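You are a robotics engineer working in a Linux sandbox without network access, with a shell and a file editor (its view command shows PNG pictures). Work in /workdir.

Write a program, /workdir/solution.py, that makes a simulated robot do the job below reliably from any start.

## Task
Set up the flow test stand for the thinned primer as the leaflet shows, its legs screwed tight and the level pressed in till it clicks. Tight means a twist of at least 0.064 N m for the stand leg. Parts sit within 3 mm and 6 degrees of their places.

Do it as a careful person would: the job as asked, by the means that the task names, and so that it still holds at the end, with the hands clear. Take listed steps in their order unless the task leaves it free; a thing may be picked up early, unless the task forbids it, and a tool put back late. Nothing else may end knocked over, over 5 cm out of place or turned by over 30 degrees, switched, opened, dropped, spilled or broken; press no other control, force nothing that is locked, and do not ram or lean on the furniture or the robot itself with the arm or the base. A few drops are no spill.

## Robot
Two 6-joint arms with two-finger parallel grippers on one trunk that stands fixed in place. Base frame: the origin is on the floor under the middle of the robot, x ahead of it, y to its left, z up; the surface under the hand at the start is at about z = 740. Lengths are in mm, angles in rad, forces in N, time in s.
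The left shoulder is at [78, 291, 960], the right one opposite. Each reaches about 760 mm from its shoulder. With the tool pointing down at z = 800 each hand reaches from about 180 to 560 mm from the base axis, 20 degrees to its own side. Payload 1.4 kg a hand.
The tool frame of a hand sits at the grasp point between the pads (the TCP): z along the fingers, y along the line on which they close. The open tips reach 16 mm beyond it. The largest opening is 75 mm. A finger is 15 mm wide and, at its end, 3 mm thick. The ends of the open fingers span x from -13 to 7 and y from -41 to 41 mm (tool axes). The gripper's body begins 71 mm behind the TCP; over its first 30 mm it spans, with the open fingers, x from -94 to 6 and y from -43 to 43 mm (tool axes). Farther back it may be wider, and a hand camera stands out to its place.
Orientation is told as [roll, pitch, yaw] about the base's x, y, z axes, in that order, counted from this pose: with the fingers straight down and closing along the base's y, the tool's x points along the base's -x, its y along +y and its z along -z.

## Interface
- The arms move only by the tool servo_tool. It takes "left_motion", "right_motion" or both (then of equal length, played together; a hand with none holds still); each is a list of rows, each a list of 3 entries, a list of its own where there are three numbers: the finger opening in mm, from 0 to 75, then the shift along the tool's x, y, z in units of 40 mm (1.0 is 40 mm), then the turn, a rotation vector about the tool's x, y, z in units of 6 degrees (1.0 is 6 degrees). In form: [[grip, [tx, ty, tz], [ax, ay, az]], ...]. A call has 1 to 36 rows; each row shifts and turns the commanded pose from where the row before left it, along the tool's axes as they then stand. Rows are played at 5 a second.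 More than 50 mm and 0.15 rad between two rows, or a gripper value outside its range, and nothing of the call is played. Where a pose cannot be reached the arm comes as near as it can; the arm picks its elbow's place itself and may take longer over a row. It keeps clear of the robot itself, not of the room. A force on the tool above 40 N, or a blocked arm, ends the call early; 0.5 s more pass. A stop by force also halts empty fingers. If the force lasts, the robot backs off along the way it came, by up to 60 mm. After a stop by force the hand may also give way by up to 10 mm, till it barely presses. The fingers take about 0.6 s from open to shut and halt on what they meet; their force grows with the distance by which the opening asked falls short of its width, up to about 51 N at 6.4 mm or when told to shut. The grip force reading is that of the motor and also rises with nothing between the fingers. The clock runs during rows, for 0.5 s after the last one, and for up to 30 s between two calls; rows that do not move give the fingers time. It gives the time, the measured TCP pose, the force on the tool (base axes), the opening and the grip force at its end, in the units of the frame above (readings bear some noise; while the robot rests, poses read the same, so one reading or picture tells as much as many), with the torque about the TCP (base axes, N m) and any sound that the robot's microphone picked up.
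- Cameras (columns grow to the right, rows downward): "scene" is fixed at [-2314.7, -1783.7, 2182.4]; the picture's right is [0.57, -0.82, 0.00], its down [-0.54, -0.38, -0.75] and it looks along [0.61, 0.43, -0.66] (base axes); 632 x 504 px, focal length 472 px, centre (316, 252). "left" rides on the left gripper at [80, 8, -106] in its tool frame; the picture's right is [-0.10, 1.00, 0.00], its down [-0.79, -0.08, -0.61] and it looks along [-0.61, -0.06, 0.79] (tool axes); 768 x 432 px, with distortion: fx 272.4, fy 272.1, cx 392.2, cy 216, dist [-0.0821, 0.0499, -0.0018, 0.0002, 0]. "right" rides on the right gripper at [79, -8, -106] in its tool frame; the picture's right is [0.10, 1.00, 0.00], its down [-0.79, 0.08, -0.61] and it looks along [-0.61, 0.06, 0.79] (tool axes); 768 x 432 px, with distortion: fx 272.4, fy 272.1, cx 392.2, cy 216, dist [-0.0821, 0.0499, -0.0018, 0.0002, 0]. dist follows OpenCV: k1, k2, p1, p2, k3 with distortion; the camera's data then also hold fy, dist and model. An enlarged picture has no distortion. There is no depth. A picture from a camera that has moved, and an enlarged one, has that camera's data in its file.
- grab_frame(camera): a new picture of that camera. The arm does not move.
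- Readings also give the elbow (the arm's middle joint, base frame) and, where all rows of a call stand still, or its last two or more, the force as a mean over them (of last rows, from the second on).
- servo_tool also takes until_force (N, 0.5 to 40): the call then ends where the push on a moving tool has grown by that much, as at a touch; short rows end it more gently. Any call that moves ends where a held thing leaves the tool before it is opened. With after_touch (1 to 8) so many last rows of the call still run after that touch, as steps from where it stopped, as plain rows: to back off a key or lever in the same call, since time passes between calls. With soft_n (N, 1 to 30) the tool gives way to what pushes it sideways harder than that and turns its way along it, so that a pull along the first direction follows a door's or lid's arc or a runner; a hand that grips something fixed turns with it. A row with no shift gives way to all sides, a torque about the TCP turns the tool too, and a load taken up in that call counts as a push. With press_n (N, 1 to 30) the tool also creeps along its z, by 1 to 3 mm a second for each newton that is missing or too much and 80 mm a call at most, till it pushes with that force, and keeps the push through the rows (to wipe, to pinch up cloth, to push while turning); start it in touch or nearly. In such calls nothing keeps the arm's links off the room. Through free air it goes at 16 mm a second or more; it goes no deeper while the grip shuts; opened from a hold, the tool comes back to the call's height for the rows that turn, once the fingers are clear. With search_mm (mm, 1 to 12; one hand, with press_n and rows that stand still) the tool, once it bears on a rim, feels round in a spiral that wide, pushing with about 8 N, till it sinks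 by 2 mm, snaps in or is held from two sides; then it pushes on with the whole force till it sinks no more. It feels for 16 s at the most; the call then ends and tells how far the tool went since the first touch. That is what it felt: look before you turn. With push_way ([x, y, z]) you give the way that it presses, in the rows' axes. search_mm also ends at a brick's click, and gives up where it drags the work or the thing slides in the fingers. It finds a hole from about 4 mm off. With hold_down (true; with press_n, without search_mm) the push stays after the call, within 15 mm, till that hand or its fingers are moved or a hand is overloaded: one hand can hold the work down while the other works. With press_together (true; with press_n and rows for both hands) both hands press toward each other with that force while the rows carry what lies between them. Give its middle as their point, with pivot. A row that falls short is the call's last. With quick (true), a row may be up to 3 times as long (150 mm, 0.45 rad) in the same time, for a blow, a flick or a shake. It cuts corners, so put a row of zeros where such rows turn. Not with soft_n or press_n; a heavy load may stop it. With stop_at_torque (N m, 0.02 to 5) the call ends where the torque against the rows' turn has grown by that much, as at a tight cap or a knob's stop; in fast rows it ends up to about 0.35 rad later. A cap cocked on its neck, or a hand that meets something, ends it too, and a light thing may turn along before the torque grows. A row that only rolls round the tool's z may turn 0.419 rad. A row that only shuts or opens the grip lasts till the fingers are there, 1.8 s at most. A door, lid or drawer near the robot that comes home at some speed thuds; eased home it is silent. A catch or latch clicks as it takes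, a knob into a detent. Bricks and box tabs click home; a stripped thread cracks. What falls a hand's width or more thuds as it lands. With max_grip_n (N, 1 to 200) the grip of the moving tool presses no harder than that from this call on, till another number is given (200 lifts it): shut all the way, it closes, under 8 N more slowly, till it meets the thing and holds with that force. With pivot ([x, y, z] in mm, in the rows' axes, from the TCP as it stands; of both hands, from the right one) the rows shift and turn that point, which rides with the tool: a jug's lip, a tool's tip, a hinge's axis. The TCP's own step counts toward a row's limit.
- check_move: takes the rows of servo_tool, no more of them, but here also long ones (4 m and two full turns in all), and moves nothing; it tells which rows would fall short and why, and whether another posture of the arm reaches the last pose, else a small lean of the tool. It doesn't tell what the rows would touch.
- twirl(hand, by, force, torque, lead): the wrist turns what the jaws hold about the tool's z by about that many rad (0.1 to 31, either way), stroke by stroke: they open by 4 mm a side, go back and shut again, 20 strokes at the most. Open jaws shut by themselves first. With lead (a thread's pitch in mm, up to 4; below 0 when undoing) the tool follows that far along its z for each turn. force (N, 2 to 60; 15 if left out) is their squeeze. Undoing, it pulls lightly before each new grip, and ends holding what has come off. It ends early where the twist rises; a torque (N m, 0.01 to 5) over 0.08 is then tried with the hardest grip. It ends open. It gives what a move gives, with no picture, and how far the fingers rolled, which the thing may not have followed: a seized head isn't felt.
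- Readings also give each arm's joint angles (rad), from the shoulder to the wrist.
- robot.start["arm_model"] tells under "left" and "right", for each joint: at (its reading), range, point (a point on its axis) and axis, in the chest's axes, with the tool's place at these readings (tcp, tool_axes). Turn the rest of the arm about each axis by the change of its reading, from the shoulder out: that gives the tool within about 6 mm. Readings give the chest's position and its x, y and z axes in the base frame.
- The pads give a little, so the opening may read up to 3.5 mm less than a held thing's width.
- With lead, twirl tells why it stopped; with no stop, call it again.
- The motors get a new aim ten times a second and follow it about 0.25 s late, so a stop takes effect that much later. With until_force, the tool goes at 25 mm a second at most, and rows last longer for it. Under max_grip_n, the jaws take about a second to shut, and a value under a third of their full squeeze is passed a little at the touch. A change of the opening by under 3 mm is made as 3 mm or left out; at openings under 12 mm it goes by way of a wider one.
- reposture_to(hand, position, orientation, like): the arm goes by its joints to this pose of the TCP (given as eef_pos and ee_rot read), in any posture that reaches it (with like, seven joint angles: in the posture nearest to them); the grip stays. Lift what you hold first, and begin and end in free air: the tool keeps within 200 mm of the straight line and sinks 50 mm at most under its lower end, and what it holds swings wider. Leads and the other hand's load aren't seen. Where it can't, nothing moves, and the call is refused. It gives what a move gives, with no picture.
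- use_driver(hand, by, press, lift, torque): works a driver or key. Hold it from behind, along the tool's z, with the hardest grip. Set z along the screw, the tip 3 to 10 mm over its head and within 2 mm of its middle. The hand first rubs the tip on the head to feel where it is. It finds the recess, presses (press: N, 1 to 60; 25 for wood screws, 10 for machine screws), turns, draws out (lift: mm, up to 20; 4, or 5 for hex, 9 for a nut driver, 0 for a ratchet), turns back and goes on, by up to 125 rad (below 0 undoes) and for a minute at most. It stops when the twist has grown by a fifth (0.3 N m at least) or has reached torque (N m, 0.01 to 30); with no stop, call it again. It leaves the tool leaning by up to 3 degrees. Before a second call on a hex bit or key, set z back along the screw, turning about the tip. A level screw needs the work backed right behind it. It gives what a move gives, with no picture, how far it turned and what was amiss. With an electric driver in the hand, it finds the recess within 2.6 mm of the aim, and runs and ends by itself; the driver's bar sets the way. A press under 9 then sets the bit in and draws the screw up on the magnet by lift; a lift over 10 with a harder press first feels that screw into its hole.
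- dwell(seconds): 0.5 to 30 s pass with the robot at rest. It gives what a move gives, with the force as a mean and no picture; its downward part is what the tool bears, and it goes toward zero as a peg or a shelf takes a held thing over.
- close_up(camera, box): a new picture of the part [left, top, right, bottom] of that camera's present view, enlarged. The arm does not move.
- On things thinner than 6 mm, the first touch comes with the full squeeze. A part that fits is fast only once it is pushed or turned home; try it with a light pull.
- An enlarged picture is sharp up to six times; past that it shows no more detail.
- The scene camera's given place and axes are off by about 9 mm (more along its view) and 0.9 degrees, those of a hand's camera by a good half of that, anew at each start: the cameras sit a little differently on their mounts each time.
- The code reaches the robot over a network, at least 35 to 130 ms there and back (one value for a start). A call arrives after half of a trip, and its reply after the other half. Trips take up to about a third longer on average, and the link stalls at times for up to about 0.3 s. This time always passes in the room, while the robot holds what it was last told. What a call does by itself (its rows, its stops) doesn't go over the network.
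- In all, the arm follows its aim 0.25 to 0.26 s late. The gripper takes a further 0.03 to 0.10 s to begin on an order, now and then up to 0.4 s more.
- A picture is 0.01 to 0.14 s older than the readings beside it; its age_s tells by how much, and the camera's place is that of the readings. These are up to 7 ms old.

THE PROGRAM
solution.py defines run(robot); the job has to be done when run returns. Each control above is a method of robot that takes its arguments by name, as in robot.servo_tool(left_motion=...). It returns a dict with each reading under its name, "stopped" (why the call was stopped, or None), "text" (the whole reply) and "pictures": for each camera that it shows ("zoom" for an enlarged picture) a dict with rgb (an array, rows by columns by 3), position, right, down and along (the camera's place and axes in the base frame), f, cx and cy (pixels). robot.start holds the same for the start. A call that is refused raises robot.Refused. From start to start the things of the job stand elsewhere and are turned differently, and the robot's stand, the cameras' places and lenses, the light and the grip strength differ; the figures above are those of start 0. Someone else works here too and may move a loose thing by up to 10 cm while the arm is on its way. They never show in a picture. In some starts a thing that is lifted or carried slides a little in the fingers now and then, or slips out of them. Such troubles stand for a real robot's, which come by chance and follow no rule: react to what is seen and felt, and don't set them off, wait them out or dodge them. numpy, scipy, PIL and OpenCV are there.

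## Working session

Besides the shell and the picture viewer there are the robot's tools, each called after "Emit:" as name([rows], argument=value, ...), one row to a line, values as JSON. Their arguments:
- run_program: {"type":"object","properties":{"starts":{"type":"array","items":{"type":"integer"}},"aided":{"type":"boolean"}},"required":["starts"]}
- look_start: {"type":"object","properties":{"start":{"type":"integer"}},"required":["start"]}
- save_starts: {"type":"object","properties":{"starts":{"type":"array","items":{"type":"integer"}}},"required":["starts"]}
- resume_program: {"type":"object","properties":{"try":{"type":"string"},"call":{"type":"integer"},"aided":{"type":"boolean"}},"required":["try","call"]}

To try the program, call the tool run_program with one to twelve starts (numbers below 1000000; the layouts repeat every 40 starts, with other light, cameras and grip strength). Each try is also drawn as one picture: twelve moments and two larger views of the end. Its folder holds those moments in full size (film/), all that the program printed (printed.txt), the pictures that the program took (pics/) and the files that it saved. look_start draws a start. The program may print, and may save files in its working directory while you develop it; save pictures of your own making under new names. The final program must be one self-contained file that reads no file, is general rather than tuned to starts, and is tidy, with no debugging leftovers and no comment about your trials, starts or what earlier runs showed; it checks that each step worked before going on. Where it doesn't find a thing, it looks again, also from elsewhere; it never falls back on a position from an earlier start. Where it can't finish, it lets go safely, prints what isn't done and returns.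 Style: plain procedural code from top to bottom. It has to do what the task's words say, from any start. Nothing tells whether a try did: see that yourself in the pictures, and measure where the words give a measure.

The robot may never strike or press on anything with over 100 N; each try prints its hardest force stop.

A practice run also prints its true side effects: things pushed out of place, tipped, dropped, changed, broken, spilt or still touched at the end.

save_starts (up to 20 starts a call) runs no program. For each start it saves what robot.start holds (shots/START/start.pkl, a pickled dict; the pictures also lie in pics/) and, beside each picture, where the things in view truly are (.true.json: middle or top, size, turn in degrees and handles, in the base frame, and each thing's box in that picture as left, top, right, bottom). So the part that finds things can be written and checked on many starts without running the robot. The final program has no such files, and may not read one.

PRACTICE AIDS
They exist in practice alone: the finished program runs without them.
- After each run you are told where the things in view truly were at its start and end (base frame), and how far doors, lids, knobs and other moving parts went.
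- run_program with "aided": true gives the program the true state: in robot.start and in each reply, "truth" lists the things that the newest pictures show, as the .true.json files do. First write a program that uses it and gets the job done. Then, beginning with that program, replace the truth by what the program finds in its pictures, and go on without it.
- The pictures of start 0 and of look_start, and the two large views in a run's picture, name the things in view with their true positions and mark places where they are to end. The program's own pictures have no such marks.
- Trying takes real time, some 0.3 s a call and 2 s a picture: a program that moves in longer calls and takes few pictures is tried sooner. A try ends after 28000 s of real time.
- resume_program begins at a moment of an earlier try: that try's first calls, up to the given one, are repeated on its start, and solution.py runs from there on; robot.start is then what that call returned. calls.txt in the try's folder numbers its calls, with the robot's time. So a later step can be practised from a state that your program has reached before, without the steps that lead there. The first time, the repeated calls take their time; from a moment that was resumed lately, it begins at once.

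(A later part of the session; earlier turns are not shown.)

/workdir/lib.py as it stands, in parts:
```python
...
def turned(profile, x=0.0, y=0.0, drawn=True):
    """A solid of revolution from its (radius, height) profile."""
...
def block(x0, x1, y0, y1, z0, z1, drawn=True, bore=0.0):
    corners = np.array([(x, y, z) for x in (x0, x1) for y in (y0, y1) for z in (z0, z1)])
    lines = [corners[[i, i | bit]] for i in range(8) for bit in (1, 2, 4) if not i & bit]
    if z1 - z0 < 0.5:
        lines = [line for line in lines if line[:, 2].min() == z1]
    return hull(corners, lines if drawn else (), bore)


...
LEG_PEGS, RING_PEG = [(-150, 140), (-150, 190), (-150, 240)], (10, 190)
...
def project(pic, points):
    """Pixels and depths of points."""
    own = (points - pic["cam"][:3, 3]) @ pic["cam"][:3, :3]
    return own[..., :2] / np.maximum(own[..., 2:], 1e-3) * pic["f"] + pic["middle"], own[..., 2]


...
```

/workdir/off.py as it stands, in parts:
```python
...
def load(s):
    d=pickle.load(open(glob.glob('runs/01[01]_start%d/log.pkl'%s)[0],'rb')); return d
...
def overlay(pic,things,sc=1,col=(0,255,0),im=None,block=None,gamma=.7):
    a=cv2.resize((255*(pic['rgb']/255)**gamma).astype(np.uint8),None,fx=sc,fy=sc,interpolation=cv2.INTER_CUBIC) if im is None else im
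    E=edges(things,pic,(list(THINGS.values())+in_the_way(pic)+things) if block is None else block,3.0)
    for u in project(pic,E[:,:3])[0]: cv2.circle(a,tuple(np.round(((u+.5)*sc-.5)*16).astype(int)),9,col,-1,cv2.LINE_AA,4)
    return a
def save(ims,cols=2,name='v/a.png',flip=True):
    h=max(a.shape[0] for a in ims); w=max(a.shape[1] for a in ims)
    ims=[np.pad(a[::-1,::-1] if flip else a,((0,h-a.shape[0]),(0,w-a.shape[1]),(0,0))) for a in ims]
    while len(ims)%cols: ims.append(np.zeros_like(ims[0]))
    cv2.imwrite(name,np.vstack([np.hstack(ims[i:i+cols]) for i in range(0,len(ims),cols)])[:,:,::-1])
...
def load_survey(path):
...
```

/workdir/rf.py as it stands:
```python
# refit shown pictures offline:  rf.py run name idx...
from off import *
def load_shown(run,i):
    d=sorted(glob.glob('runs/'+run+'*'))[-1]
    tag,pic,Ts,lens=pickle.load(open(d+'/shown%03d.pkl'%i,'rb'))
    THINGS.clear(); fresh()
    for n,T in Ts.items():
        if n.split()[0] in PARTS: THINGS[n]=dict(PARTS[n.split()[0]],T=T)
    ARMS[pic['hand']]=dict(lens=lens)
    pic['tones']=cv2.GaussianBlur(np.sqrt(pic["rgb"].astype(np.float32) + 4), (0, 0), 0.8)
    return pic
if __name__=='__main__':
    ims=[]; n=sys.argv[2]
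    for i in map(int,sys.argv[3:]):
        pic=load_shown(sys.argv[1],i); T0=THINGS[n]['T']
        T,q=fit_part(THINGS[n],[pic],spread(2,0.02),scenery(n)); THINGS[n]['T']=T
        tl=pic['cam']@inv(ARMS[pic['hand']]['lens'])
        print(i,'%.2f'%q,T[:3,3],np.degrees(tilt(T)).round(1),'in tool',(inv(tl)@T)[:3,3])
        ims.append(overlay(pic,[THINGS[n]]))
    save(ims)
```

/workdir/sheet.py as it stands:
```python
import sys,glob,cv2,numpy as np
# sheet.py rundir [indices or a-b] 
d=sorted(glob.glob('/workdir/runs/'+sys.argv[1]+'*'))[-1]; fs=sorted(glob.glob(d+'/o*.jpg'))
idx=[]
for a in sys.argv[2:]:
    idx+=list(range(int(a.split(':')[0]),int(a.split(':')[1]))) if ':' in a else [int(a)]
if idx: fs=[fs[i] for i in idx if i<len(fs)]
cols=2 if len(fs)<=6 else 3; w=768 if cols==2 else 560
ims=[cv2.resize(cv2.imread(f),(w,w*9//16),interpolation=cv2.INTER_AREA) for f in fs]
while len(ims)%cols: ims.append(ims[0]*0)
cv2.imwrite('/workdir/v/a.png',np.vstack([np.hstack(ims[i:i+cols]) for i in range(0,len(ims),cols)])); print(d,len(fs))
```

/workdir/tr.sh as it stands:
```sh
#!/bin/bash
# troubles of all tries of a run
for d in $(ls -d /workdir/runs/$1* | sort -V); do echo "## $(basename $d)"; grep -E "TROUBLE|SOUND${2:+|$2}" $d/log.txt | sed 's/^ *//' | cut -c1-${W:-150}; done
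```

Emit:
run_program(starts=[0,3,6,9,11,15])

```text
start 0: the program ran to its end; ended at 3674 s after 2411 calls; force stops 0; side effects: none; picture: runs/044_start0/film.png
truly, at the start (base frame, mm): catch beaker middle [367.0, 371.0, 770.0], turned -125.0 degrees; cup ring middle [490.0, 190.0, 763.0], turned -90.0 degrees; flow cup middle [520.0, -171.0, 773.0], turned 72.0 degrees; paint sieve middle [406.0, -295.0, 758.0], turned 61.0 degrees; stopwatch middle [369.0, -47.0, 749.0], turned 68.0 degrees; stand leg middle [330.0, 240.0, 808.0], turned -90.0 degrees; stand leg middle [330.0, 190.0, 808.0], turned -90.0 degrees; stand leg middle [330.0, 140.0, 808.0], turned -90.0 degrees; bubble level middle [270.0, -86.0, 750.0], turned 101.0 degrees; air cap middle [400.0, -455.0, 767.0], turned -90.0 degrees; nozzle seal middle [325.0, -460.0, 757.0], turned -90.0 degrees
truly, at the end (base frame, mm): catch beaker middle [367.0, 371.0, 770.0], turned -125.0 degrees; cup ring middle [490.0, 190.0, 763.0], turned -90.0 degrees; flow cup middle [520.0, -171.0, 773.0], turned 72.0 degrees; paint sieve middle [406.0, -295.0, 758.0], turned 61.0 degrees; stopwatch middle [369.0, -47.0, 749.0], turned 68.0 degrees; stand leg middle [457.0, 49.0, 817.0], turned -82.0 degrees; stand leg middle [457.0, -49.0, 817.0], turned -29.0 degrees; stand leg middle [534.0, 0.0, 817.0], turned -94.0 degrees; bubble level middle [270.0, -86.0, 750.0], turned 101.0 degrees; nozzle seal middle [325.0, -460.0, 757.0], turned -90.0 degrees; air cap middle [400.0, -455.0, 767.0], turned -90.0 degrees; valve stem middle [325.0, -530.0, 773.0], turned -90.0 degrees; air filter middle [485.0, -475.0, 767.0], turned -90.0 degrees; air baffle middle [400.0, -525.0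, 752.0], turned -90.0 degrees; valve spring middle [325.0, -595.0, 764.0], turned -90.0 degrees; paint nozzle middle [400.0, -595.0, 767.0], turned -90.0 degrees

start 3: the program ran to its end; ended at 3828 s after 1522 calls; force stops 0; side effects: flow leg3 on the floor; picture: runs/044_start3/film.png
truly, at the start (base frame, mm): catch beaker middle [486.0, 419.0, 770.0], turned 40.0 degrees; cup ring middle [540.0, 290.0, 763.0], turned -90.0 degrees; flow cup middle [418.0, 71.0, 773.0], turned -90.0 degrees; paint sieve middle [328.0, 24.0, 754.0], turned -66.0 degrees; stopwatch middle [412.0, 158.0, 749.0], turned 124.0 degrees; stand leg middle [380.0, 340.0, 808.0], turned -90.0 degrees; stand leg middle [380.0, 290.0, 808.0], turned -90.0 degrees; stand leg middle [380.0, 240.0, 808.0], turned -90.0 degrees; bubble level middle [386.0, -59.0, 750.0], turned -37.0 degrees; nozzle seal middle [375.0, -360.0, 757.0], turned -90.0 degrees; air cap middle [450.0, -355.0, 767.0], turned -90.0 degrees
truly, at the end (base frame, mm): catch beaker middle [486.0, 419.0, 770.0], turned 40.0 degrees; cup ring middle [540.0, 290.0, 763.0], turned -90.0 degrees; flow cup middle [418.0, 71.0, 773.0], turned -90.0 degrees; paint sieve middle [328.0, 24.0, 754.0], turned -66.0 degrees; stopwatch middle [412.0, 158.0, 749.0], turned 124.0 degrees; stand leg middle [380.0, 340.0, 808.0], turned -90.0 degrees; stand leg middle [380.0, 290.0, 808.0], turned -90.0 degrees; stand leg middle [321.0, 206.0, 9.0], turned -50.0 degrees; bubble level middle [386.0, -59.0, 750.0], turned -37.0 degrees; nozzle seal middle [375.0, -360.0, 757.0], turned -90.0 degrees; air cap middle [450.0, -355.0, 767.0], turned -90.0 degrees; leaflet middle [765.0, -8.0, 873.0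], turned -98.0 degrees; air filter middle [535.0, -375.0, 767.0], turned -90.0 degrees; valve stem middle [375.0, -430.0, 773.0], turned -90.0 degrees; air baffle middle [450.0, -425.0, 752.0], turned -90.0 degrees
Stopped, because these are not to be seen: leg 1. Not done: leg 1, leg 2, leg 3.

start 6: the program ran to its end; ended at 532 s after 289 calls; force stops 0; side effects: none; picture: runs/044_start6/film.png
truly, at the start (base frame, mm): catch beaker middle [372.0, 80.0, 770.0], turned -56.0 degrees; cup ring middle [490.0, 290.0, 763.0], turned -90.0 degrees; flow cup middle [287.0, -194.0, 773.0], turned 108.0 degrees; paint sieve middle [447.0, -246.0, 754.0], turned 63.0 degrees; stopwatch middle [283.0, 13.0, 749.0], turned -6.0 degrees; stand leg middle [330.0, 340.0, 808.0], turned -90.0 degrees; stand leg middle [330.0, 290.0, 808.0], turned -90.0 degrees; stand leg middle [330.0, 240.0, 808.0], turned -90.0 degrees; bubble level middle [346.0, 201.0, 750.0], turned 73.0 degrees; nozzle seal middle [325.0, -360.0, 757.0], turned -90.0 degrees; air cap middle [400.0, -355.0, 767.0], turned -90.0 degrees; valve stem middle [325.0, -430.0, 773.0], turned -90.0 degrees; air filter middle [485.0, -375.0, 767.0], turned -90.0 degrees; air baffle middle [400.0, -425.0, 752.0], turned -90.0 degrees
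truly, at the end (base frame, mm): catch beaker middle [372.0, 80.0, 770.0], turned -56.0 degrees; cup ring middle [490.0, 290.0, 763.0], turned -90.0 degrees; flow cup middle [287.0, -194.0, 773.0], turned 108.0 degrees; paint sieve middle [447.0, -246.0, 754.0], turned 63.0 degrees; stopwatch middle [283.0, 13.0, 749.0], turned -6.0 degrees; stand leg middle [457.0, 149.0, 817.0], turned -100.0 degrees; stand leg middle [457.0, 51.0, 817.0], turned 133.0 degrees; stand leg middle [534.0, 100.0, 817.0], turned -142.0 degrees; bubble level middle [346.0, 201.0, 750.0], turned 73.0 degrees; nozzle seal middle [325.0, -360.0, 757.0], turned -90.0 degrees; air cap middle [400.0, -355.0, 767.0], turned -90.0 degrees; valve stem middle [325.0, -430.0, 773.0], turned -90.0 degrees; air baffle middle [400.0, -425.0, 752.0], turned -90.0 degrees; valve spring middle [325.0, -495.0, 764.0], turned -90.0 degrees; air filter middle [485.0, -375.0, 767.0], turned -90.0 degrees; paint nozzle middle [400.0, -495.0, 767.0], turned -90.0 degrees

start 9: the program ran to its end; ended at 1060 s after 575 calls; force stops 0; side effects: none; picture: runs/044_start9/film.png
truly, at the start (base frame, mm): catch beaker middle [274.0, -9.0, 770.0], turned 46.0 degrees; cup ring middle [490.0, 340.0, 763.0], turned -90.0 degrees; flow cup middle [619.0, -106.0, 773.0], turned 146.0 degrees; paint sieve middle [366.0, -18.0, 754.0], turned -74.0 degrees; stopwatch middle [389.0, -192.0, 749.0], turned 95.0 degrees; stand leg middle [330.0, 390.0, 808.0], turned -90.0 degrees; stand leg middle [330.0, 340.0, 808.0], turned -90.0 degrees; stand leg middle [330.0, 290.0, 808.0], turned -90.0 degrees; bubble level middle [375.0, 153.0, 750.0], turned -174.0 degrees; valve stem middle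 [325.0, -380.0, 773.0], turned -90.0 degrees; valve spring middle [325.0, -445.0, 764.0], turned -90.0 degrees; paint nozzle middle [400.0, -445.0, 767.0], turned -90.0 degrees; nozzle seal middle [325.0, -310.0, 757.0], turned -90.0 degrees; air baffle middle [400.0, -375.0, 752.0], turned -90.0 degrees; air cap middle [400.0, -305.0, 767.0], turned -90.0 degrees; ring nut middle [485.0, -420.0, 760.0], turned -90.0 degrees
truly, at the end (base frame, mm): catch beaker middle [274.0, -9.0, 770.0], turned 46.0 degrees; cup ring middle [491.0, 341.0, 763.0], turned -90.0 degrees; flow cup middle [619.0, -106.0, 773.0], turned 146.0 degrees; paint sieve middle [376.0, 29.0, 754.0], turned -73.0 degrees; stopwatch middle [389.0, -192.0, 749.0], turned 95.0 degrees; stand leg middle [457.0, 199.0, 817.0], turned 165.0 degrees; stand leg middle [457.0, 101.0, 817.0], turned -61.0 degrees; stand leg middle [534.0, 150.0, 817.0], turned -108.0 degrees; bubble level middle [375.0, 153.0, 750.0], turned -174.0 degrees; nozzle seal middle [325.0, -310.0, 757.0], turned -90.0 degrees; valve stem middle [325.0, -380.0, 773.0], turned -90.0 degrees; air cap middle [400.0, -305.0, 767.0], turned -90.0 degrees; valve spring middle [325.0, -445.0, 764.0], turned -90.0 degrees; air baffle middle [400.0, -375.0, 752.0], turned -90.0 degrees; air filter middle [485.0, -325.0, 767.0], turned -90.0 degrees; paint nozzle middle [400.0, -445.0, 767.0], turned -90.0 degrees

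start 11: the program ran to its end; ended at 686 s after 400 calls; force stops 0; side effects: none; picture: runs/044_start11/film.png
truly, at the start (base frame, mm): catch beaker middle [288.0, -51.0, 770.0], turned 84.0 degrees; cup ring middle [440.0, 290.0, 763.0], turned -90.0 degrees; flow cup middle [283.0, -219.0, 773.0], turned 117.0 degrees; paint sieve middle [247.0, 147.0, 754.0], turned -165.0 degrees; stopwatch middle [298.0, 39.0, 749.0], turned 86.0 degrees; stand leg middle [280.0, 340.0, 808.0], turned -90.0 degrees; stand leg middle [280.0, 290.0, 808.0], turned -90.0 degrees; stand leg middle [280.0, 240.0, 808.0], turned -90.0 degrees; bubble level middle [223.0, -29.0, 750.0], turned -147.0 degrees; air cap middle [350.0, -355.0, 767.0], turned -90.0 degrees; nozzle seal middle [275.0, -360.0, 757.0], turned -90.0 degrees; valve stem middle [275.0, -430.0, 773.0], turned -90.0 degrees; air filter middle [435.0, -375.0, 767.0], turned -90.0 degrees; air baffle middle [350.0, -425.0, 752.0], turned -90.0 degrees; valve spring middle [275.0, -495.0, 764.0], turned -90.0 degrees; paint nozzle middle [350.0, -495.0, 767.0], turned -90.0 degrees
truly, at the end (base frame, mm): catch beaker middle [288.0, -51.0, 770.0], turned 84.0 degrees; cup ring middle [440.0, 290.0, 763.0], turned -90.0 degrees; flow cup middle [283.0, -219.0, 773.0], turned 117.0 degrees; paint sieve middle [247.0, 147.0, 754.0], turned -165.0 degrees; stopwatch middle [292.0, 37.0, 749.0], turned 89.0 degrees; stand leg middle [407.0, 149.0, 817.0], turned 56.0 degrees; stand leg middle [407.0, 51.0, 817.0], turned -52.0 degrees; stand leg middle [484.0, 100.0, 817.0], turned -48.0 degrees; bubble level middle [223.0, -29.0, 750.0], turned -147.0 degrees; nozzle seal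 middle [275.0, -360.0, 757.0], turned -90.0 degrees; air cap middle [350.0, -355.0, 767.0], turned -90.0 degrees; valve stem middle [275.0, -430.0, 773.0], turned -90.0 degrees; air filter middle [435.0, -375.0, 767.0], turned -90.0 degrees; air baffle middle [350.0, -425.0, 752.0], turned -90.0 degrees; valve spring middle [275.0, -495.0, 764.0], turned -90.0 degrees; paint nozzle middle [350.0, -495.0, 767.0], turned -90.0 degrees

start 15: the program ran to its end; ended at 558 s after 322 calls; force stops 0; side effects: none; picture: runs/044_start15/film.png
truly, at the start (base frame, mm): catch beaker middle [400.0, 5.0, 770.0], turned 0.0 degrees; cup ring middle [540.0, 190.0, 763.0], turned -90.0 degrees; flow cup middle [359.0, -131.0, 773.0], turned -163.0 degrees; paint sieve middle [469.0, -345.0, 754.0], turned 44.0 degrees; stopwatch middle [373.0, -361.0, 749.0], turned -27.0 degrees; stand leg middle [380.0, 240.0, 808.0], turned -90.0 degrees; stand leg middle [380.0, 190.0, 808.0], turned -90.0 degrees; stand leg middle [380.0, 140.0, 808.0], turned -90.0 degrees; bubble level middle [640.0, -84.0, 750.0], turned 23.0 degrees; nozzle seal middle [375.0, -460.0, 757.0], turned -90.0 degrees; air cap middle [450.0, -455.0, 767.0], turned -90.0 degrees; valve stem middle [375.0, -530.0, 773.0], turned -90.0 degrees; air filter middle [535.0, -475.0, 767.0], turned -90.0 degrees; air baffle middle [450.0, -525.0, 752.0], turned -90.0 degrees; valve spring middle [375.0, -595.0, 764.0], turned -90.0 degrees; paint nozzle middle [450.0, -595.0, 767.0], turned -90.0 degrees
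truly, at the end (base frame, mm): catch beaker middle [400.0, 5.0, 770.0], turned 0.0 degrees; cup ring middle [541.0, 190.0, 763.0], turned -90.0 degrees; flow cup middle [359.0, -131.0, 773.0], turned -163.0 degrees; paint sieve middle [469.0, -345.0, 754.0], turned 44.0 degrees; stopwatch middle [373.0, -361.0, 749.0], turned -27.0 degrees; stand leg middle [507.0, 49.0, 817.0], turned -153.0 degrees; stand leg middle [507.0, -49.0, 817.0], turned 145.0 degrees; stand leg middle [584.0, 0.0, 817.0], turned -120.0 degrees; bubble level middle [640.0, -84.0, 750.0], turned 23.0 degrees; nozzle seal middle [375.0, -460.0, 757.0], turned -90.0 degrees; air cap middle [450.0, -455.0, 767.0], turned -90.0 degrees; valve stem middle [375.0, -530.0, 773.0], turned -90.0 degrees; air baffle middle [450.0, -525.0, 752.0], turned -90.0 degrees; air filter middle [535.0, -475.0, 767.0], turned -90.0 degrees; valve spring middle [375.0, -595.0, 764.0], turned -90.0 degrees
```

```bash
cd /workdir; for s in 0 9; do W=150 ./lg 044_start$s | grep -vE "checkpoint|placed:|find_all c|free_hands|took|held" | tail -n +12 | head -90; done
```

```text
 search level (-209.7 -86.2 0.6 t1 h-0) 2s
  take leg 1 left 18 p29 h-90 grip at [ 0. 8. 98.] final c32 t54
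   inspect leg 1 [0.63 0.62] (-150.0 139.6 5.9 t0 h0) moved [ 0.3 -0.4 -0. -0. 0. 0. ] pic 2
   DROP leg 1 (-151.8 139.7 29.4 t0 h-0) c47 t76
  TROUBLE in take dropped on purpose c49 t79 
 back_out left [ 4. -15. 67. -9. 4. -2.] [30.]
 gone: leg 1
  peer [-152. 131. 69.] c74 t114
 search leg 1 (-149.9 140.8 9.5 t9 h-90) 54s
  take leg 1 left 18 p25 h-40 grip at [-4. -7. 98.] final c85 t169
   inspect leg 1 [0.63 0.63] (-149.6 140.2 7.2 t9 h-102) moved [ 0.3 -0.1 -0. 0. -0. -1.5] pic 7
   put (54.0 0.0 15.0 t0 h-105) p29 h-44 c99 t190
 gone: leg 1
  peer [-32. 57. 74.] c122 t219
  peer [-152. 131. 68.] c132 t264
  peer [220. 444. 5.] c141 t284
  peer [ 14. -156. 12.] c142 t295
 search leg 1 None 61s
  peer [-82. -60. 12.] c172 t336
  peer [26. 96. 12.] c182 t380
  peer [-238. -84. 12.] c191 t397
 search leg 1 (-230.7 -164.5 83.2 t129 h-95) 64s
 poor fit leg 1 0.03 (-230.7 -164.8 79.5 t129 h-104) pic 20
  take leg 1 left 18 p50 h-94 grip at [-10. 3. 90.] VIA c201 t426
    poor fit leg 1 0.14 (-221.6 -169.6 79.2 t128 h-101) pic 23
   TROUBLE in inspect the leg 1 is not where it should be c205 t434 
 back_out left [ 5. 0. 10. -0. 2. 1.] [30.]
 gone: leg 1
  peer [-32. 57. 74.] c230 t468
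 search leg 1 (-27.1 55.4 8.4 t2 h0) 56s
  take leg 1 right 18 p40 h60 grip at [-4. -6. 98.] final c241 t522
   inspect leg 1 [0.61 0.56] (-31.4 57.2 11.7 t0 h0) moved [0.5 0.4 0.6 0. 0.2 0. ] pic 28
   put (54.0 0.0 15.0 t0 h-15) p40 h44 c252 t541
   sink 0.40 in 6 [ 0.1 -0.6 0.4 -0.4 0.6 0.1] F [-1.9 -1.7 2.6] M [-0.15 0.01 -0.02] lean [ 4. 21. 2. -16. 3. 3.] gap 17.1 28N
   inspect leg 1 [0.56 0.5 ] (52.5 -2.0 14.9 t2 h-0) moved [-1.5 -2. 1.4 -1.7 1.4 0. ] pic 31
  take leg 2 left 18 p20 h-15 grip at [-4. 1. 99.] final c280 t572
   inspect leg 2 [0.65 0.64] (-149.8 189.9 5.9 t0 h-0) moved [ 0.4 -0.3 -0. -0. -0.1 -0. ] pic 32
   DROP leg 2 (-148.9 190.3 27.2 t0 h0) c292 t590
  TROUBLE in take dropped on purpose c294 t592 
 back_out left [24. -7. 62. -5. -6. 4.] [30.]
 gone: leg 2
  peer [-150. 190. 68.] c319 t628
 search leg 2 (-149.5 189.1 5.5 t0 h0) 54s
  take leg 2 left 18 p19 h-74 grip at [-1. 4. 99.] final c331 t683
   inspect leg 2 [0.65 0.65] (-149.6 188.9 5.9 t0 h0) moved [ 0.4 -0.8 -0. -0.1 -0. 0. ] pic 37
   put (-22.8 -48.9 15.0 t0 h45) p19 h-30 c343 t702
   sink -0.44 in 5 [-1. -1.4 -0.4 0.3 0.6 -0.2] F [0.5 0.4 3.1] M [ 0.08 0.05 -0.04] lean [-0. 15. -1. 0. -2. -5.] gap 17.1 28N
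   inspect leg 2 [0.65 0.58] (-22.5 -49.1 15.0 t0 h0) moved [ 0.3 -0.2 1.5 -0.1 -0.2 -0. ] pic 40
  take leg 3 left 18 p20 h-14 grip at [-4. 1. 99.] final c371 t734
   inspect leg 3 [0.64 0.63] (-149.9 240.1 5.9 t0 h0) moved [0.4 0.2 0. 0.1 0. 0. ] pic 41
   put (-22.8 48.9 15.0 t0 h-15) p18 h-30 c383 t752
    DROP leg 3 (-85.6 178.7 69.7 t1 h-6) c384 t754
   TROUBLE in travel dropped on purpose c386 t757 
 back_out left [ 19. -20. 65. -9. -12. -1.] [30.]
 gone: leg 3
  peer [-85. 178. 132.] c411 t792
 search leg 3 (-86.6 178.2 125.1 t173 h-135) 56s
 poor fit leg 3 0.19 (-85.6 177.5 127.1 t173 h-101) pic 44
  fetch leg 3 c423 t849
   take leg 3 left 18 p-33 h79 grip at [ 0. 0. 86.] VIA c423 t849
    inspect leg 3 [0.34 0.32] (-86.5 178.4 127.6 t174 h-101) moved [-0.9 1. 0.5 -0.9 0.1 -0. ] pic 47
   lay_down left c435 t878
     put (50.0 376.8 123.5 t174 h75) p-33 h-105 c435 t878
 gone: leg 3
  peer [-11. 384. 11.] c458 t914
 search leg 3 (34.9 341.8 8.3 t90 h130) 59s
  fetch leg 3 c469 t967
   take leg 3 left 18 p-31 h-48 grip at [-9. 3. 92.] VIA c469 t967
    inspect leg 3 [0.8 0.77] (34.9 341.6 8.0 t89 h132) moved [2.7 2.4 0. 0. 0. 0.2] pic 52
   lay_down left c488 t993
     put (41.0 316.3 8.0 t89 h120) p-32 h-60 c488 t993
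     sink 0.61 in 3 [ 2.5 -0. 0.6 0.2 -0.6 -0.3] F [ 0.4 -0.6 1.3] M [-0.09 -0.04 0.02] lean [ -5. 18. 11. 7. -6. -10.] gap 17.1 27N
    inspect leg 3 [0.77 0.73] (42.4 316.6 8.0 t89 h120) moved [ 0.6 0.4 -0. 0. 0. -0. ] pic 55
  fetch leg 3 c505 t1012
   take leg 3 left 18 p-31 h-60 grip at [-8. 0. 79.] VIA c505 t1012
    inspect leg 3 [0.74 0.68] (42.5 316.7 7.9 t89 h120) moved [ 0.1 0.1 -0.1 0. 0. -0. ] pic 56
 back_out left [ -9. -12. 8. 3. -0. -1.] [30.]
  fetch leg 3 c548 t1078
   take leg 3 left 18 p-31 h-60 grip at [-8. 0. 79.] VIA c548 t1078
    inspect leg 3 [0.71 0.67] (42.3 317.9 7.9 t89 h119) moved [ 2.9 2.2 -0.1 0. 0. -0.7] pic 59
   lay_down left c566 t1104
     put (50.0 308.0 8.0 t89 h90) p-31 h-90 c566 t1104
     sink -0.20 in 3 [ 0.4 -0.3 -0.2 0.8 -0.4 -0.3] F [-1.1 1.3 0.9] M [-0.07 0.04 -0.06] lean [ -1. 20. 1. -16. -11. 3.] gap 17.1 28N
    inspect leg 3 [0.76 0.72] (50.8 308.7 7.9 t89 h90) moved [ 0.4 1.5 -0.1 0.1 -0. 0.1] pic 62
  fetch leg 3 c584 t1126
   take leg 3 left 18 p-31 h-90 grip at [-8. 0. 75.] VIA c584 t1126
    inspect leg 3 [0.76 0.7 ] (50.7 308.6 8.0 t89 h90) moved [-0. -0.2 0.1 -0. 0. 0.1] pic 63
   lay_down left c601 t1152
     put (30.0 308.0 8.0 t89 h90) p-31 h-89 c601 t1152
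     sink 0.07 in 3 [ 0.4 0.1 0.1 0.4 -0.2 -0.4] F [ 0.3 -0.1 0.8] M [ 0.01 0. -0.01] lean [-2. 19. 7. 1. 2. -4.] gap 16.8 28N
 search level (-105.3 2.3 0.6 t1 h-0) 2s
  take leg 1 left 18 p20 h0 grip at [-4. 0. 99.] final c32 t56
   inspect leg 1 [0.54 0.53] (-149.6 139.9 5.9 t0 h-0) moved [ 0.2 -0.5 0. -0. 0. -0. ] pic 2
   DROP leg 1 (-148.2 139.7 30.0 t0 h-0) c46 t76
  TROUBLE in take dropped on purpose c48 t79 
 back_out left [ 21. 2. 65. -1. -16. 3.] [29.3]
 gone: leg 1
  peer [-78. 81. 11.] c73 t112
 search leg 1 (-140.2 83.3 12.0 t88 h8) 52s
 poor fit leg 1 0.27 (-140.3 84.8 12.8 t89 h7) pic 5
  take leg 1 left 18 p-19 h7 grip at [-10. 0. 104.] final c84 t164
   inspect leg 1 [0.4 0.39] (-140.1 83.2 8.0 t89 h7) moved [ 0.1 -1.7 -4.8 0. -0. -0.3] pic 8
 gone: leg 1
  peer [-67. 88. 7.] c122 t213
 search leg 1 (-128.8 79.6 8.0 t89 h8) 49s
  fetch leg 1 c133 t268
   take leg 1 left 18 p-19 h7 grip at [ -8. 0. 114.] VIA c133 t268
    inspect leg 1 [0.47 0.47] (-129.5 80.3 8.0 t89 h7) moved [-0.6 1.1 0. 0. -0. -0.3] pic 13
   TROUBLE in take the left hand meets something on its way down c148 t294 
 back_out left [-18. -0. 5. 3. 0. -1.] [1.95]
 gone: leg 1
  peer [-76. 91. 11.] c176 t331
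 search leg 1 (-138.7 103.0 13.0 t90 h72) 51s
 poor fit leg 1 0.18 (-137.0 103.1 8.0 t89 h-2) pic 16
  fetch leg 1 c187 t383
   take leg 1 left 18 p21 h-1 grip at [-11. -3. 92.] VIA c187 t383
    inspect leg 1 [0.34 0.54] (-138.7 96.9 8.0 t89 h-1) moved [-1.7 -6.2 -0. 0. -0. 1. ] pic 19
   lay_down left c205 t409
     put (-221.0 3.7 8.0 t89 h-146) p21 h-60 c205 t409
     sink -1.43 in 2 [ 0.7 -0.4 -1.4 -0.2 -0.2 -0.1] F [-0.4 0.7 -1. ] M [-0.01 -0.03 0.03] lean [-2. 16. 3. 2. -6. 4.] gap 17.0 26N
    inspect leg 1 [0.59 0.56] (-218.4 7.4 8.0 t89 h-60) moved [ 1.5 3.8 -0. -0. -0. 0.2] pic 22
  take leg 1 left 18 p-18 h-59 grip at [-10. 0. 104.] final c226 t434
   inspect leg 1 [0.46 0.44] (-218.0 7.1 7.9 t89 h-60) moved [ 0.5 -0.3 -0. 0. 0. -0.2] pic 23
   put (54.0 0.0 15.0 t0 h-30) p69 h-29 c238 t453
 gone: leg 1
  peer [160. -13. 7.] c261 t486
 search leg 1 (137.7 42.4 8.6 t89 h-65) 51s
  fetch leg 1 c272 t537
   take leg 1 left 18 p31 h-65 grip at [-10. -3. 96.] VIA c272 t537
    inspect leg 1 [0.63 0.6 ] (136.8 43.2 7.9 t89 h-66) moved [ 2.2 2.4 -0. -0.1 -0. -0.2] pic 28
   lay_down left c289 t565
     put (-221.0 3.7 8.0 t89 h-146) p30 h-60 c289 t565
     sink -0.38 in 2 [-0.2 -0.2 -0.4 -0.3 0.2 0.1] F [-0.1 0. 0.4] M [ 0.03 -0.02 0.01] lean [ 2. 16. -6. -11. 11. -2.] gap 16.7 27N
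    inspect leg 1 [0.56 0.55] (-219.0 6.7 8.0 t89 h-60) moved [ 2.5 4.1 -0. -0. -0. 0.3] pic 31
  take leg 1 left 18 p-18 h-59 grip at [-10. 0. 104.] final c309 t589
   inspect leg 1 [0.45 0.45] (-218.6 6.1 8.0 t89 h-60) moved [ 0.5 -0.7 0. 0. 0. -0.1] pic 32
  TROUBLE in take the left hand meets something on its way down c322 t607 
 back_out left [ 1. 16. 23. -7. 8. 3.] [17.71]
 gone: sieve
  peer [-104. -121. 14.] c347 t642
 search sieve (-103.8 -121.3 0.3 t0 h72) 21s
  take leg 1 right 18 p-8 h-60 grip at [-10. 0. 92.] final c359 t685
   inspect leg 1 [0.44 0.41] (-219.1 6.8 8.0 t89 h-60) moved [-0.9 1.1 -0. 0. 0. 0.2] pic 37
   put (54.0 0.0 15.0 t0 h15) p80 h15 c372 t705
   sink -0.17 in 7 [ 0.4 -0.6 -0.2 -0.1 0.5 -0.2] F [-1.4 -0.9 -0.2] M [ 0.01 0.03 -0.05] lean [-2. 14. 11. -8. 4. 2.] gap 17.0 27N
   inspect leg 1 [0.41 0.71] (54.8 -1.1 15.3 t0 h0) moved [ 0.8 -1.1 1.8 -0.1 -0.1 -0. ] pic 40
  take leg 2 left 18 p20 h15 grip at [-4. -1. 99.] final c397 t736
   inspect leg 2 [0.49 0.49] (-149.8 190.1 5.9 t0 h0) moved [ 0.1 -0.3 -0. 0.1 -0. 0. ] pic 41
   DROP leg 2 (-149.2 189.8 40.2 t0 h0) c408 t753
  TROUBLE in take dropped on purpose c410 t756 
 back_out left [ 23. 3. 66. 7. -13. -2.] [30.]
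 gone: leg 2
  peer [-150. 190. 68.] c435 t792
 search leg 2 (-151.1 185.3 5.9 t2 h-0) 51s
  take leg 2 left 18 p20 h-60 grip at [-2. 3. 99.] final c446 t847
   inspect leg 2 [0.64 0.62] (-149.4 189.5 5.9 t0 h0) moved [ 0.9 -0.3 0. 0.1 0.1 0. ] pic 46
   put (-22.8 -48.9 15.0 t0 h30) p19 h-30 c461 t869
   sink -0.50 in 5 [ 1.1 -1.4 -0.5 -0. 0.4 -0.3] F [-0.2 -1. 0.3] M [ 0.09 0.03 -0.03] lean [ 3. 12. 6. 0. 8. -6.] gap 17.0 28N
   inspect leg 2 [0.62 0.55] (-22.5 -49.2 14.7 t0 h-0) moved [ 0.3 -0.3 1.2 0. -0. -0. ] pic 49
  take leg 3 left 18 p19 h15 grip at [-4. -1. 99.] final c484 t895
   inspect leg 3 [0.55 0.54] (-149.8 239.9 5.9 t0 h0) moved [ 0.6 -0.3 -0. 0.1 -0.1 0. ] pic 50
   put (-22.8 48.9 15.0 t0 h-30) p19 h-14 c496 t913
    DROP leg 3 (-84.5 182.1 62.6 t0 h-12) c497 t915
   TROUBLE in travel dropped on purpose c499 t918 
 back_out left [ 26. -1. 63. 1. -12. -3.] [30.]
 gone: leg 3
  peer [-85. 183. 68.] c524 t954
 search leg 3 (-86.6 173.6 1.8 t5 h52) 52s
  take leg 3 left 18 p17 h21 grip at [-3. 2. 99.] final c535 t1009
   inspect leg 3 [0.37 0.4 ] (-86.1 182.6 4.7 t0 h48) moved [ 0.3 7.5 1.4 4.4 -1.1 -3.8] pic 55
   put (-22.8 48.9 15.0 t0 h-45) p18 h-74 c550 t1030
   sink -0.53 in 4 [-0.7 -0.9 -0.5 -0. 0.4 -0.2] F [-1.3 -0.4 -0.2] M [ 0.08 -0.02 0. ] lean [ 5. 7. 0. -6. -3. 2.] gap 17.0 28N
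   inspect leg 3 [0.4 0.57] (-22.6 48.7 15.1 t0 h0) moved [ 0.2 -0.2 1.6 -0.1 -0.1 -0. ] pic 58
```

```bash
cd /workdir; W=140 ./tr.sh 044 "DROP" | head -70; W=150 ./lg 044_start0 | grep -vE "checkpoint|placed:|find_all c|free_hands|took|held leg|inspect|sink|lay_down" | tail -n +75 | awk 'NR<12 || NR>150' | head -70
```

```text
## 044_start0
DROP leg 1 (-151.8 139.7 29.4 t0 h-0) c47 t76
TROUBLE in take dropped on purpose c49 t79 
TROUBLE in travel the left arm was stopped: stopped in row 9 (left hand): the held thing left the tool; the commanded pose is now the measur
TROUBLE in inspect the leg 1 is not where it should be c205 t434 
DROP leg 2 (-148.9 190.3 27.2 t0 h0) c292 t590
TROUBLE in take dropped on purpose c294 t592 
DROP leg 3 (-85.6 178.7 69.7 t1 h-6) c384 t754
TROUBLE in travel dropped on purpose c386 t757 
TROUBLE in travel the left arm was stopped: stopped in row 27 (left hand): the held thing left the tool; the commanded pose is now the measu
TROUBLE in take the left arm was stopped: stopped in row 6 (left hand): the held thing left the tool; the commanded pose is now the measured
TROUBLE in take the left arm was stopped: stopped in row 8 (left hand): the held thing left the tool; the commanded pose is now the measured
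TROUBLE in take the left arm was stopped: stopped in row 7 (left hand): the held thing left the tool; the commanded pose is now the measured
TROUBLE in take the left arm was stopped: stopped in row 5 (left hand): the held thing left the tool; the commanded pose is now the measured
## 044_start3
DROP leg 1 (-154.8 138.8 20.6 t1 h0) c45 t80
SOUND thud, thud thud, thud c47
TROUBLE in take dropped on purpose c47 t83 
TROUBLE in take the fingers missed the leg 1 c184 t401 
TROUBLE in inspect the leg 1 is not where it should be c363 t827 
TROUBLE in take the fingers missed the leg 1 c413 t957 
TROUBLE in find_all these are not to be seen: leg 1 c650 t1518 
TROUBLE in inspect the leg 1 is not where it should be c807 t1921 
TROUBLE in inspect the leg 1 is not where it should be c848 t2039 
TROUBLE in inspect the leg 1 is not where it should be c889 t2159 
TROUBLE in inspect the leg 1 is not where it should be c1115 t2747 
TROUBLE in inspect the leg 1 is not where it should be c1286 t3216 
TROUBLE in find_all these are not to be seen: leg 1 c1522 t3827 
## 044_start6
DROP leg 1 (-101.9 117.7 74.7 t0 h0) c43 t77
TROUBLE in travel dropped on purpose c45 t80 
DROP leg 2 (-40.1 40.9 66.9 t0 h-20) c132 t236
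TROUBLE in travel dropped on purpose c134 t239 
DROP leg 3 (-51.2 127.5 64.2 t0 h-19) c219 t399
TROUBLE in travel dropped on purpose c221 t402 
## 044_start9
DROP leg 1 (-148.2 139.7 30.0 t0 h-0) c46 t76
TROUBLE in take dropped on purpose c48 t79 
TROUBLE in take the left arm was stopped: stopped in row 6 (left hand): the held thing left the tool; the commanded pose is now the measured
TROUBLE in take the left hand meets something on its way down c148 t294 
TROUBLE in travel the left arm was stopped: stopped in row 5 (left hand): the held thing left the tool; the commanded pose is now the measur
SOUND thud, thud stopped in row 18 (left hand): the held thing le thud, thud c239
TROUBLE in travel the left arm was stopped: stopped in row 18 (left hand): the held thing left the tool; the commanded pose is now the measu
TROUBLE in take the left hand meets something on its way down c322 t607 
DROP leg 2 (-149.2 189.8 40.2 t0 h0) c408 t753
TROUBLE in take dropped on purpose c410 t756 
DROP leg 3 (-84.5 182.1 62.6 t0 h-12) c497 t915
TROUBLE in travel dropped on purpose c499 t918 
## 044_start11
DROP leg 1 (9.5 32.5 69.0 t1 h-35) c45 t76
TROUBLE in travel dropped on purpose c47 t79 
DROP leg 2 (-150.0 190.5 59.8 t1 h0) c162 t279
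TROUBLE in take dropped on purpose c164 t282 
DROP leg 3 (-145.4 236.4 59.2 t1 h-2) c250 t436
TROUBLE in travel dropped on purpose c252 t438 
## 044_start15
DROP leg 1 (-149.9 139.4 35.1 t0 h0) c43 t74
TROUBLE in take dropped on purpose c45 t77 
DROP leg 2 (-77.0 95.7 74.0 t1 h-13) c133 t234
TROUBLE in travel dropped on purpose c135 t237 
DROP leg 3 (-105.5 204.8 68.9 t0 h-3) c225 t401
TROUBLE in travel dropped on purpose c227 t403 
   take leg 3 left 18 p-31 h-60 grip at [-8. 0. 79.] VIA c548 t1078
     put (50.0 308.0 8.0 t89 h90) p-31 h-90 c566 t1104
  fetch leg 3 c584 t1126
   take leg 3 left 18 p-31 h-90 grip at [-8. 0. 75.] VIA c584 t1126
     put (30.0 308.0 8.0 t89 h90) p-31 h-89 c601 t1152
  fetch leg 3 c621 t1175
   take leg 3 left 18 p-31 h-90 grip at [-8. 0. 75.] VIA c621 t1175
     put (50.0 308.0 8.0 t89 h90) p-31 h-89 c638 t1201
  fetch leg 3 c662 t1228
   take leg 3 left 18 p-31 h-89 grip at [-8. 0. 75.] VIA c662 t1228
     put (30.0 308.0 8.0 t89 h90) p-31 h-90 c676 t1250
     put (101.0 316.3 11.0 t89 h34) p-31 h-60 c2242 t3438
  fetch leg 3 c2259 t3458
   take leg 3 left 18 p-21 h-60 grip at [-10. 3. 86.] VIA c2259 t3458
     put (83.7 339.0 11.0 t89 h150) p-21 h-30 c2274 t3481
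  fetch leg 3 c2296 t3507
   take leg 3 left 18 p-1 h-29 grip at [-10. 3. 102.] VIA c2296 t3507
     put (132.0 370.0 8.0 t89 h-94) p-1 h0 c2310 t3529
  take leg 3 left 18 p8 h0 grip at [-11. 0. 90.] final c2334 t3556
  TROUBLE in take the left arm was stopped: stopped in row 5 (left hand): the held thing left the tool; the commanded pose is now the measured one c23
 back_out left [10. -7. 13. 4. 0. 1.] [30.]
  take leg 3 left 18 p18 h0 grip at [-11. 0. 90.] final c2373 t3618
   put (-22.8 48.9 15.0 t0 h-105) p-70 h75 c2387 t3641
```

```bash
cd /workdir; ls runs/044_start9 | grep -v -E "^(o|shown|cp_)" | head -20; sed -n '140,152p;316,326p' runs/044_start9/calls.txt | cut -c1-220; python3 sheet.py 044_start9 8 13 19 23 32 37
```

```text
calls.txt
film
film.png
first.pkl
log.txt
pics
printed.txt
solution.py
survey_122.pkl
survey_176.pkl
survey_261.pkl
survey_347.pkl
survey_435.pkl
survey_524.pkl
survey_73.pkl
140 280.7 s servo_tool
141 282.5 s servo_tool
142 284.4 s servo_tool
143 286.0 s servo_tool
144 287.8 s servo_tool
145 289.5 s servo_tool
146 291.3 s servo_tool
147 293.1 s servo_tool
148 294.6 s servo_tool
149 295.4 s servo_tool
150 296.6 s servo_tool
151 300.0 s servo_tool
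152 301.7 s servo_tool
316 599.4 s servo_tool
317 601.2 s servo_tool
318 602.9 s servo_tool
319 604.5 s servo_tool
320 605.5 s servo_tool
321 606.4 s servo_tool
322 607.4 s servo_tool
323 608.1 s servo_tool
324 609.1 s servo_tool
325 612.5 s servo_tool
326 614.9 s servo_tool
/workdir/runs/044_start9 6
```

View /workdir/v/a.png

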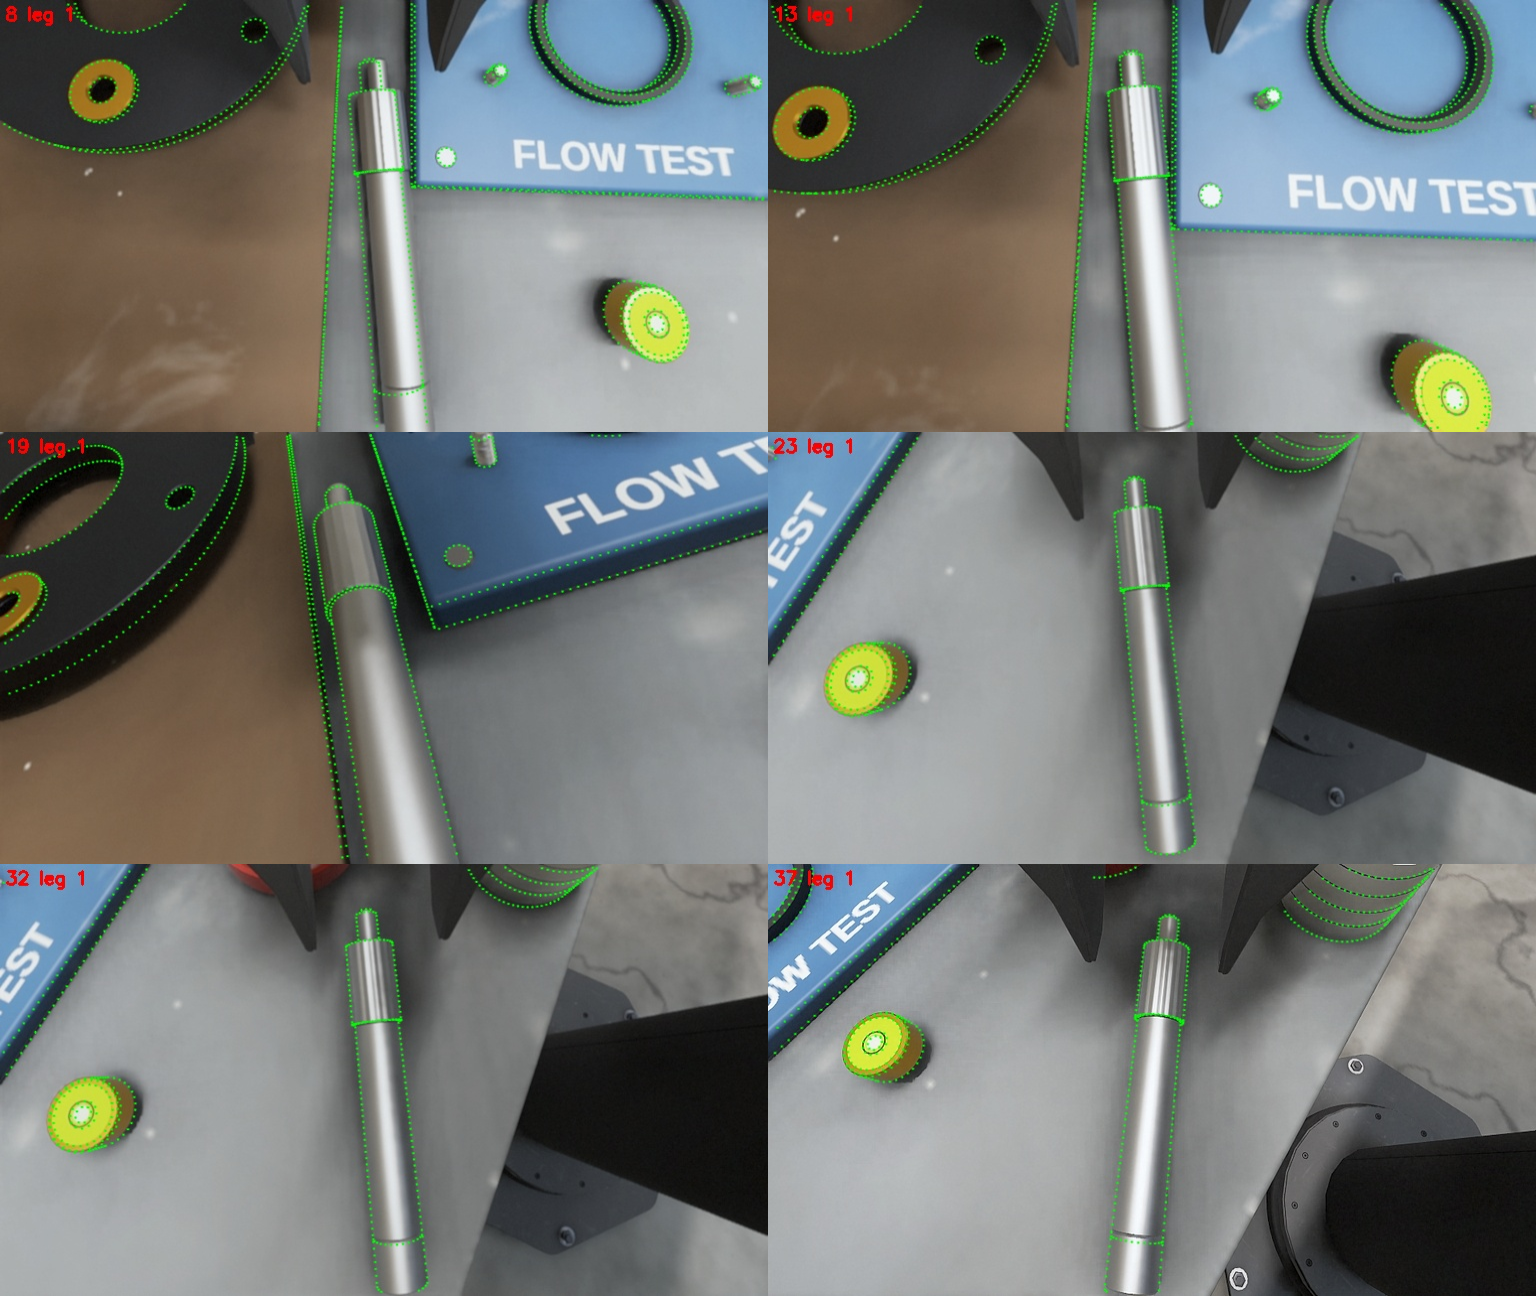

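```bash
cd /workdir; cat > /tmp/h.py <<'E'
import sys; sys.path.insert(0,'/workdir')
from rf import *
tags=[(i,pickle.load(open(f,'rb'))[0]) for i,f in enumerate(sorted(glob.glob('runs/043_start12/shown*.pkl')))]
ims=[]
pics=load_survey('043_start12/survey_606.pkl')
PEGS=dict(solids=[turned([(3,6),(3,15),(0,15)],*p) for p in LEG_PEGS]+[turned([(24,6),(24,26),(0,26)],*RING_PEG),turned([(35,6),(35,18),(24,18)],*RING_PEG)],T=np.eye(4))
for i in (2,4):
    pic=pics[i]; a=overlay(pic,[PEGS],3,block=[]); u=project(pic,np.array([[-70,190,6.]]))[0][0]*3
    x,y=int(max(u[0]-380,0)),int(max(u[1]-380,0)); ims.append(a[y:y+760,x:x+760])
save(ims)
E
python3 /tmp/h.py
```

```text
(no output)
```

View /workdir/v/a.png

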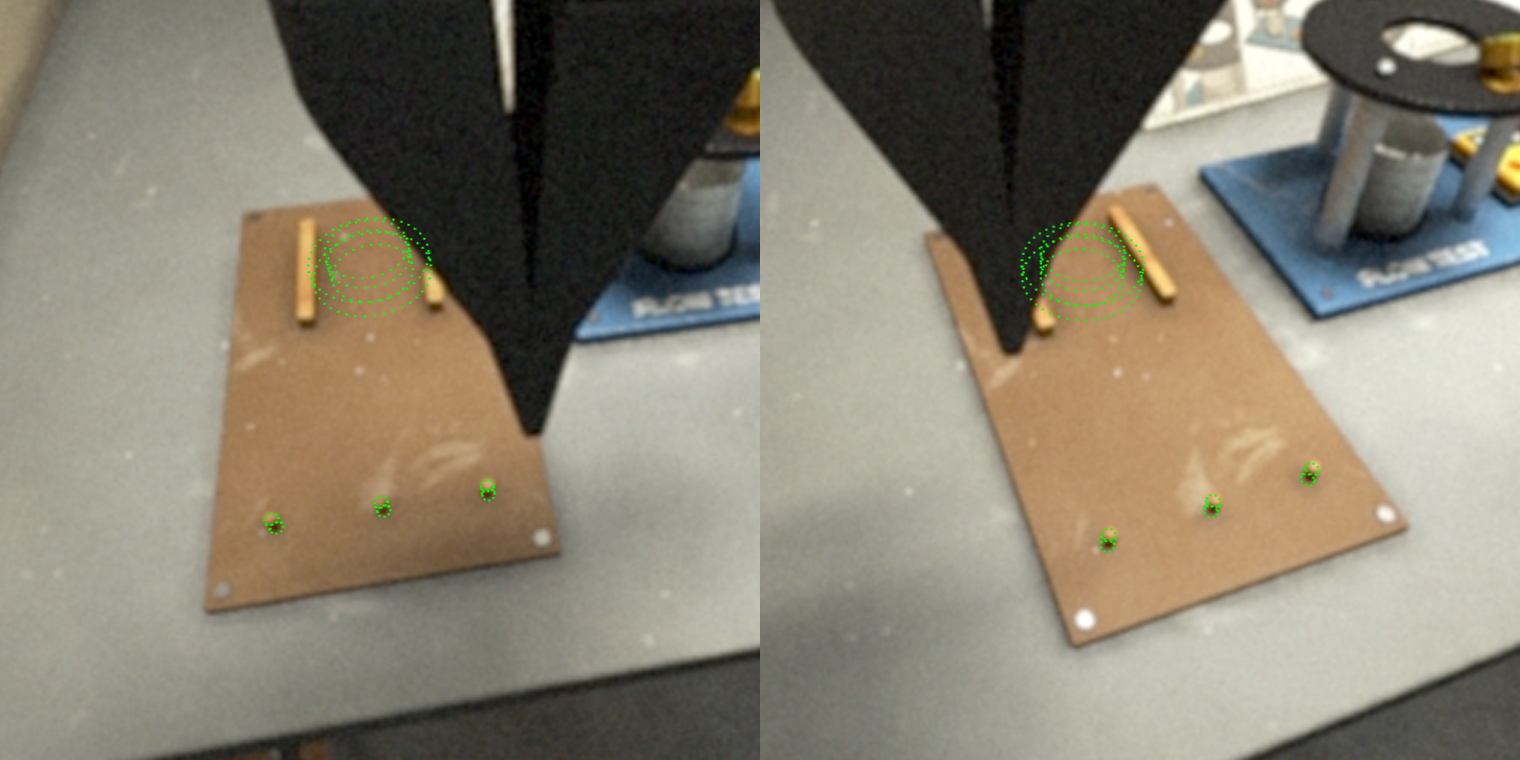

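```bash
cd /workdir; cat > /tmp/h.py <<'E'
import sys; sys.path.insert(0,'/workdir')
from rf import *
from lt import load_pair
tags=[pickle.load(open(f,'rb'))[0] for f in sorted(glob.glob('runs/043_start12/shown*.pkl'))]
idx=[i for i,t in enumerate(tags) if t=='peer' and i>48][:14]
ims=[]
R=dict(solids=[block(-35,55,y-4,y+4,6,18) for y in (152,228)],T=np.eye(4))
for i in idx[::2][:6]:
    pic=load_shown('043_start12',i); ims.append(overlay(pic,[R],1,block=[R]))
save(ims)
E
python3 /tmp/h.py
```

```text
(no output)
```

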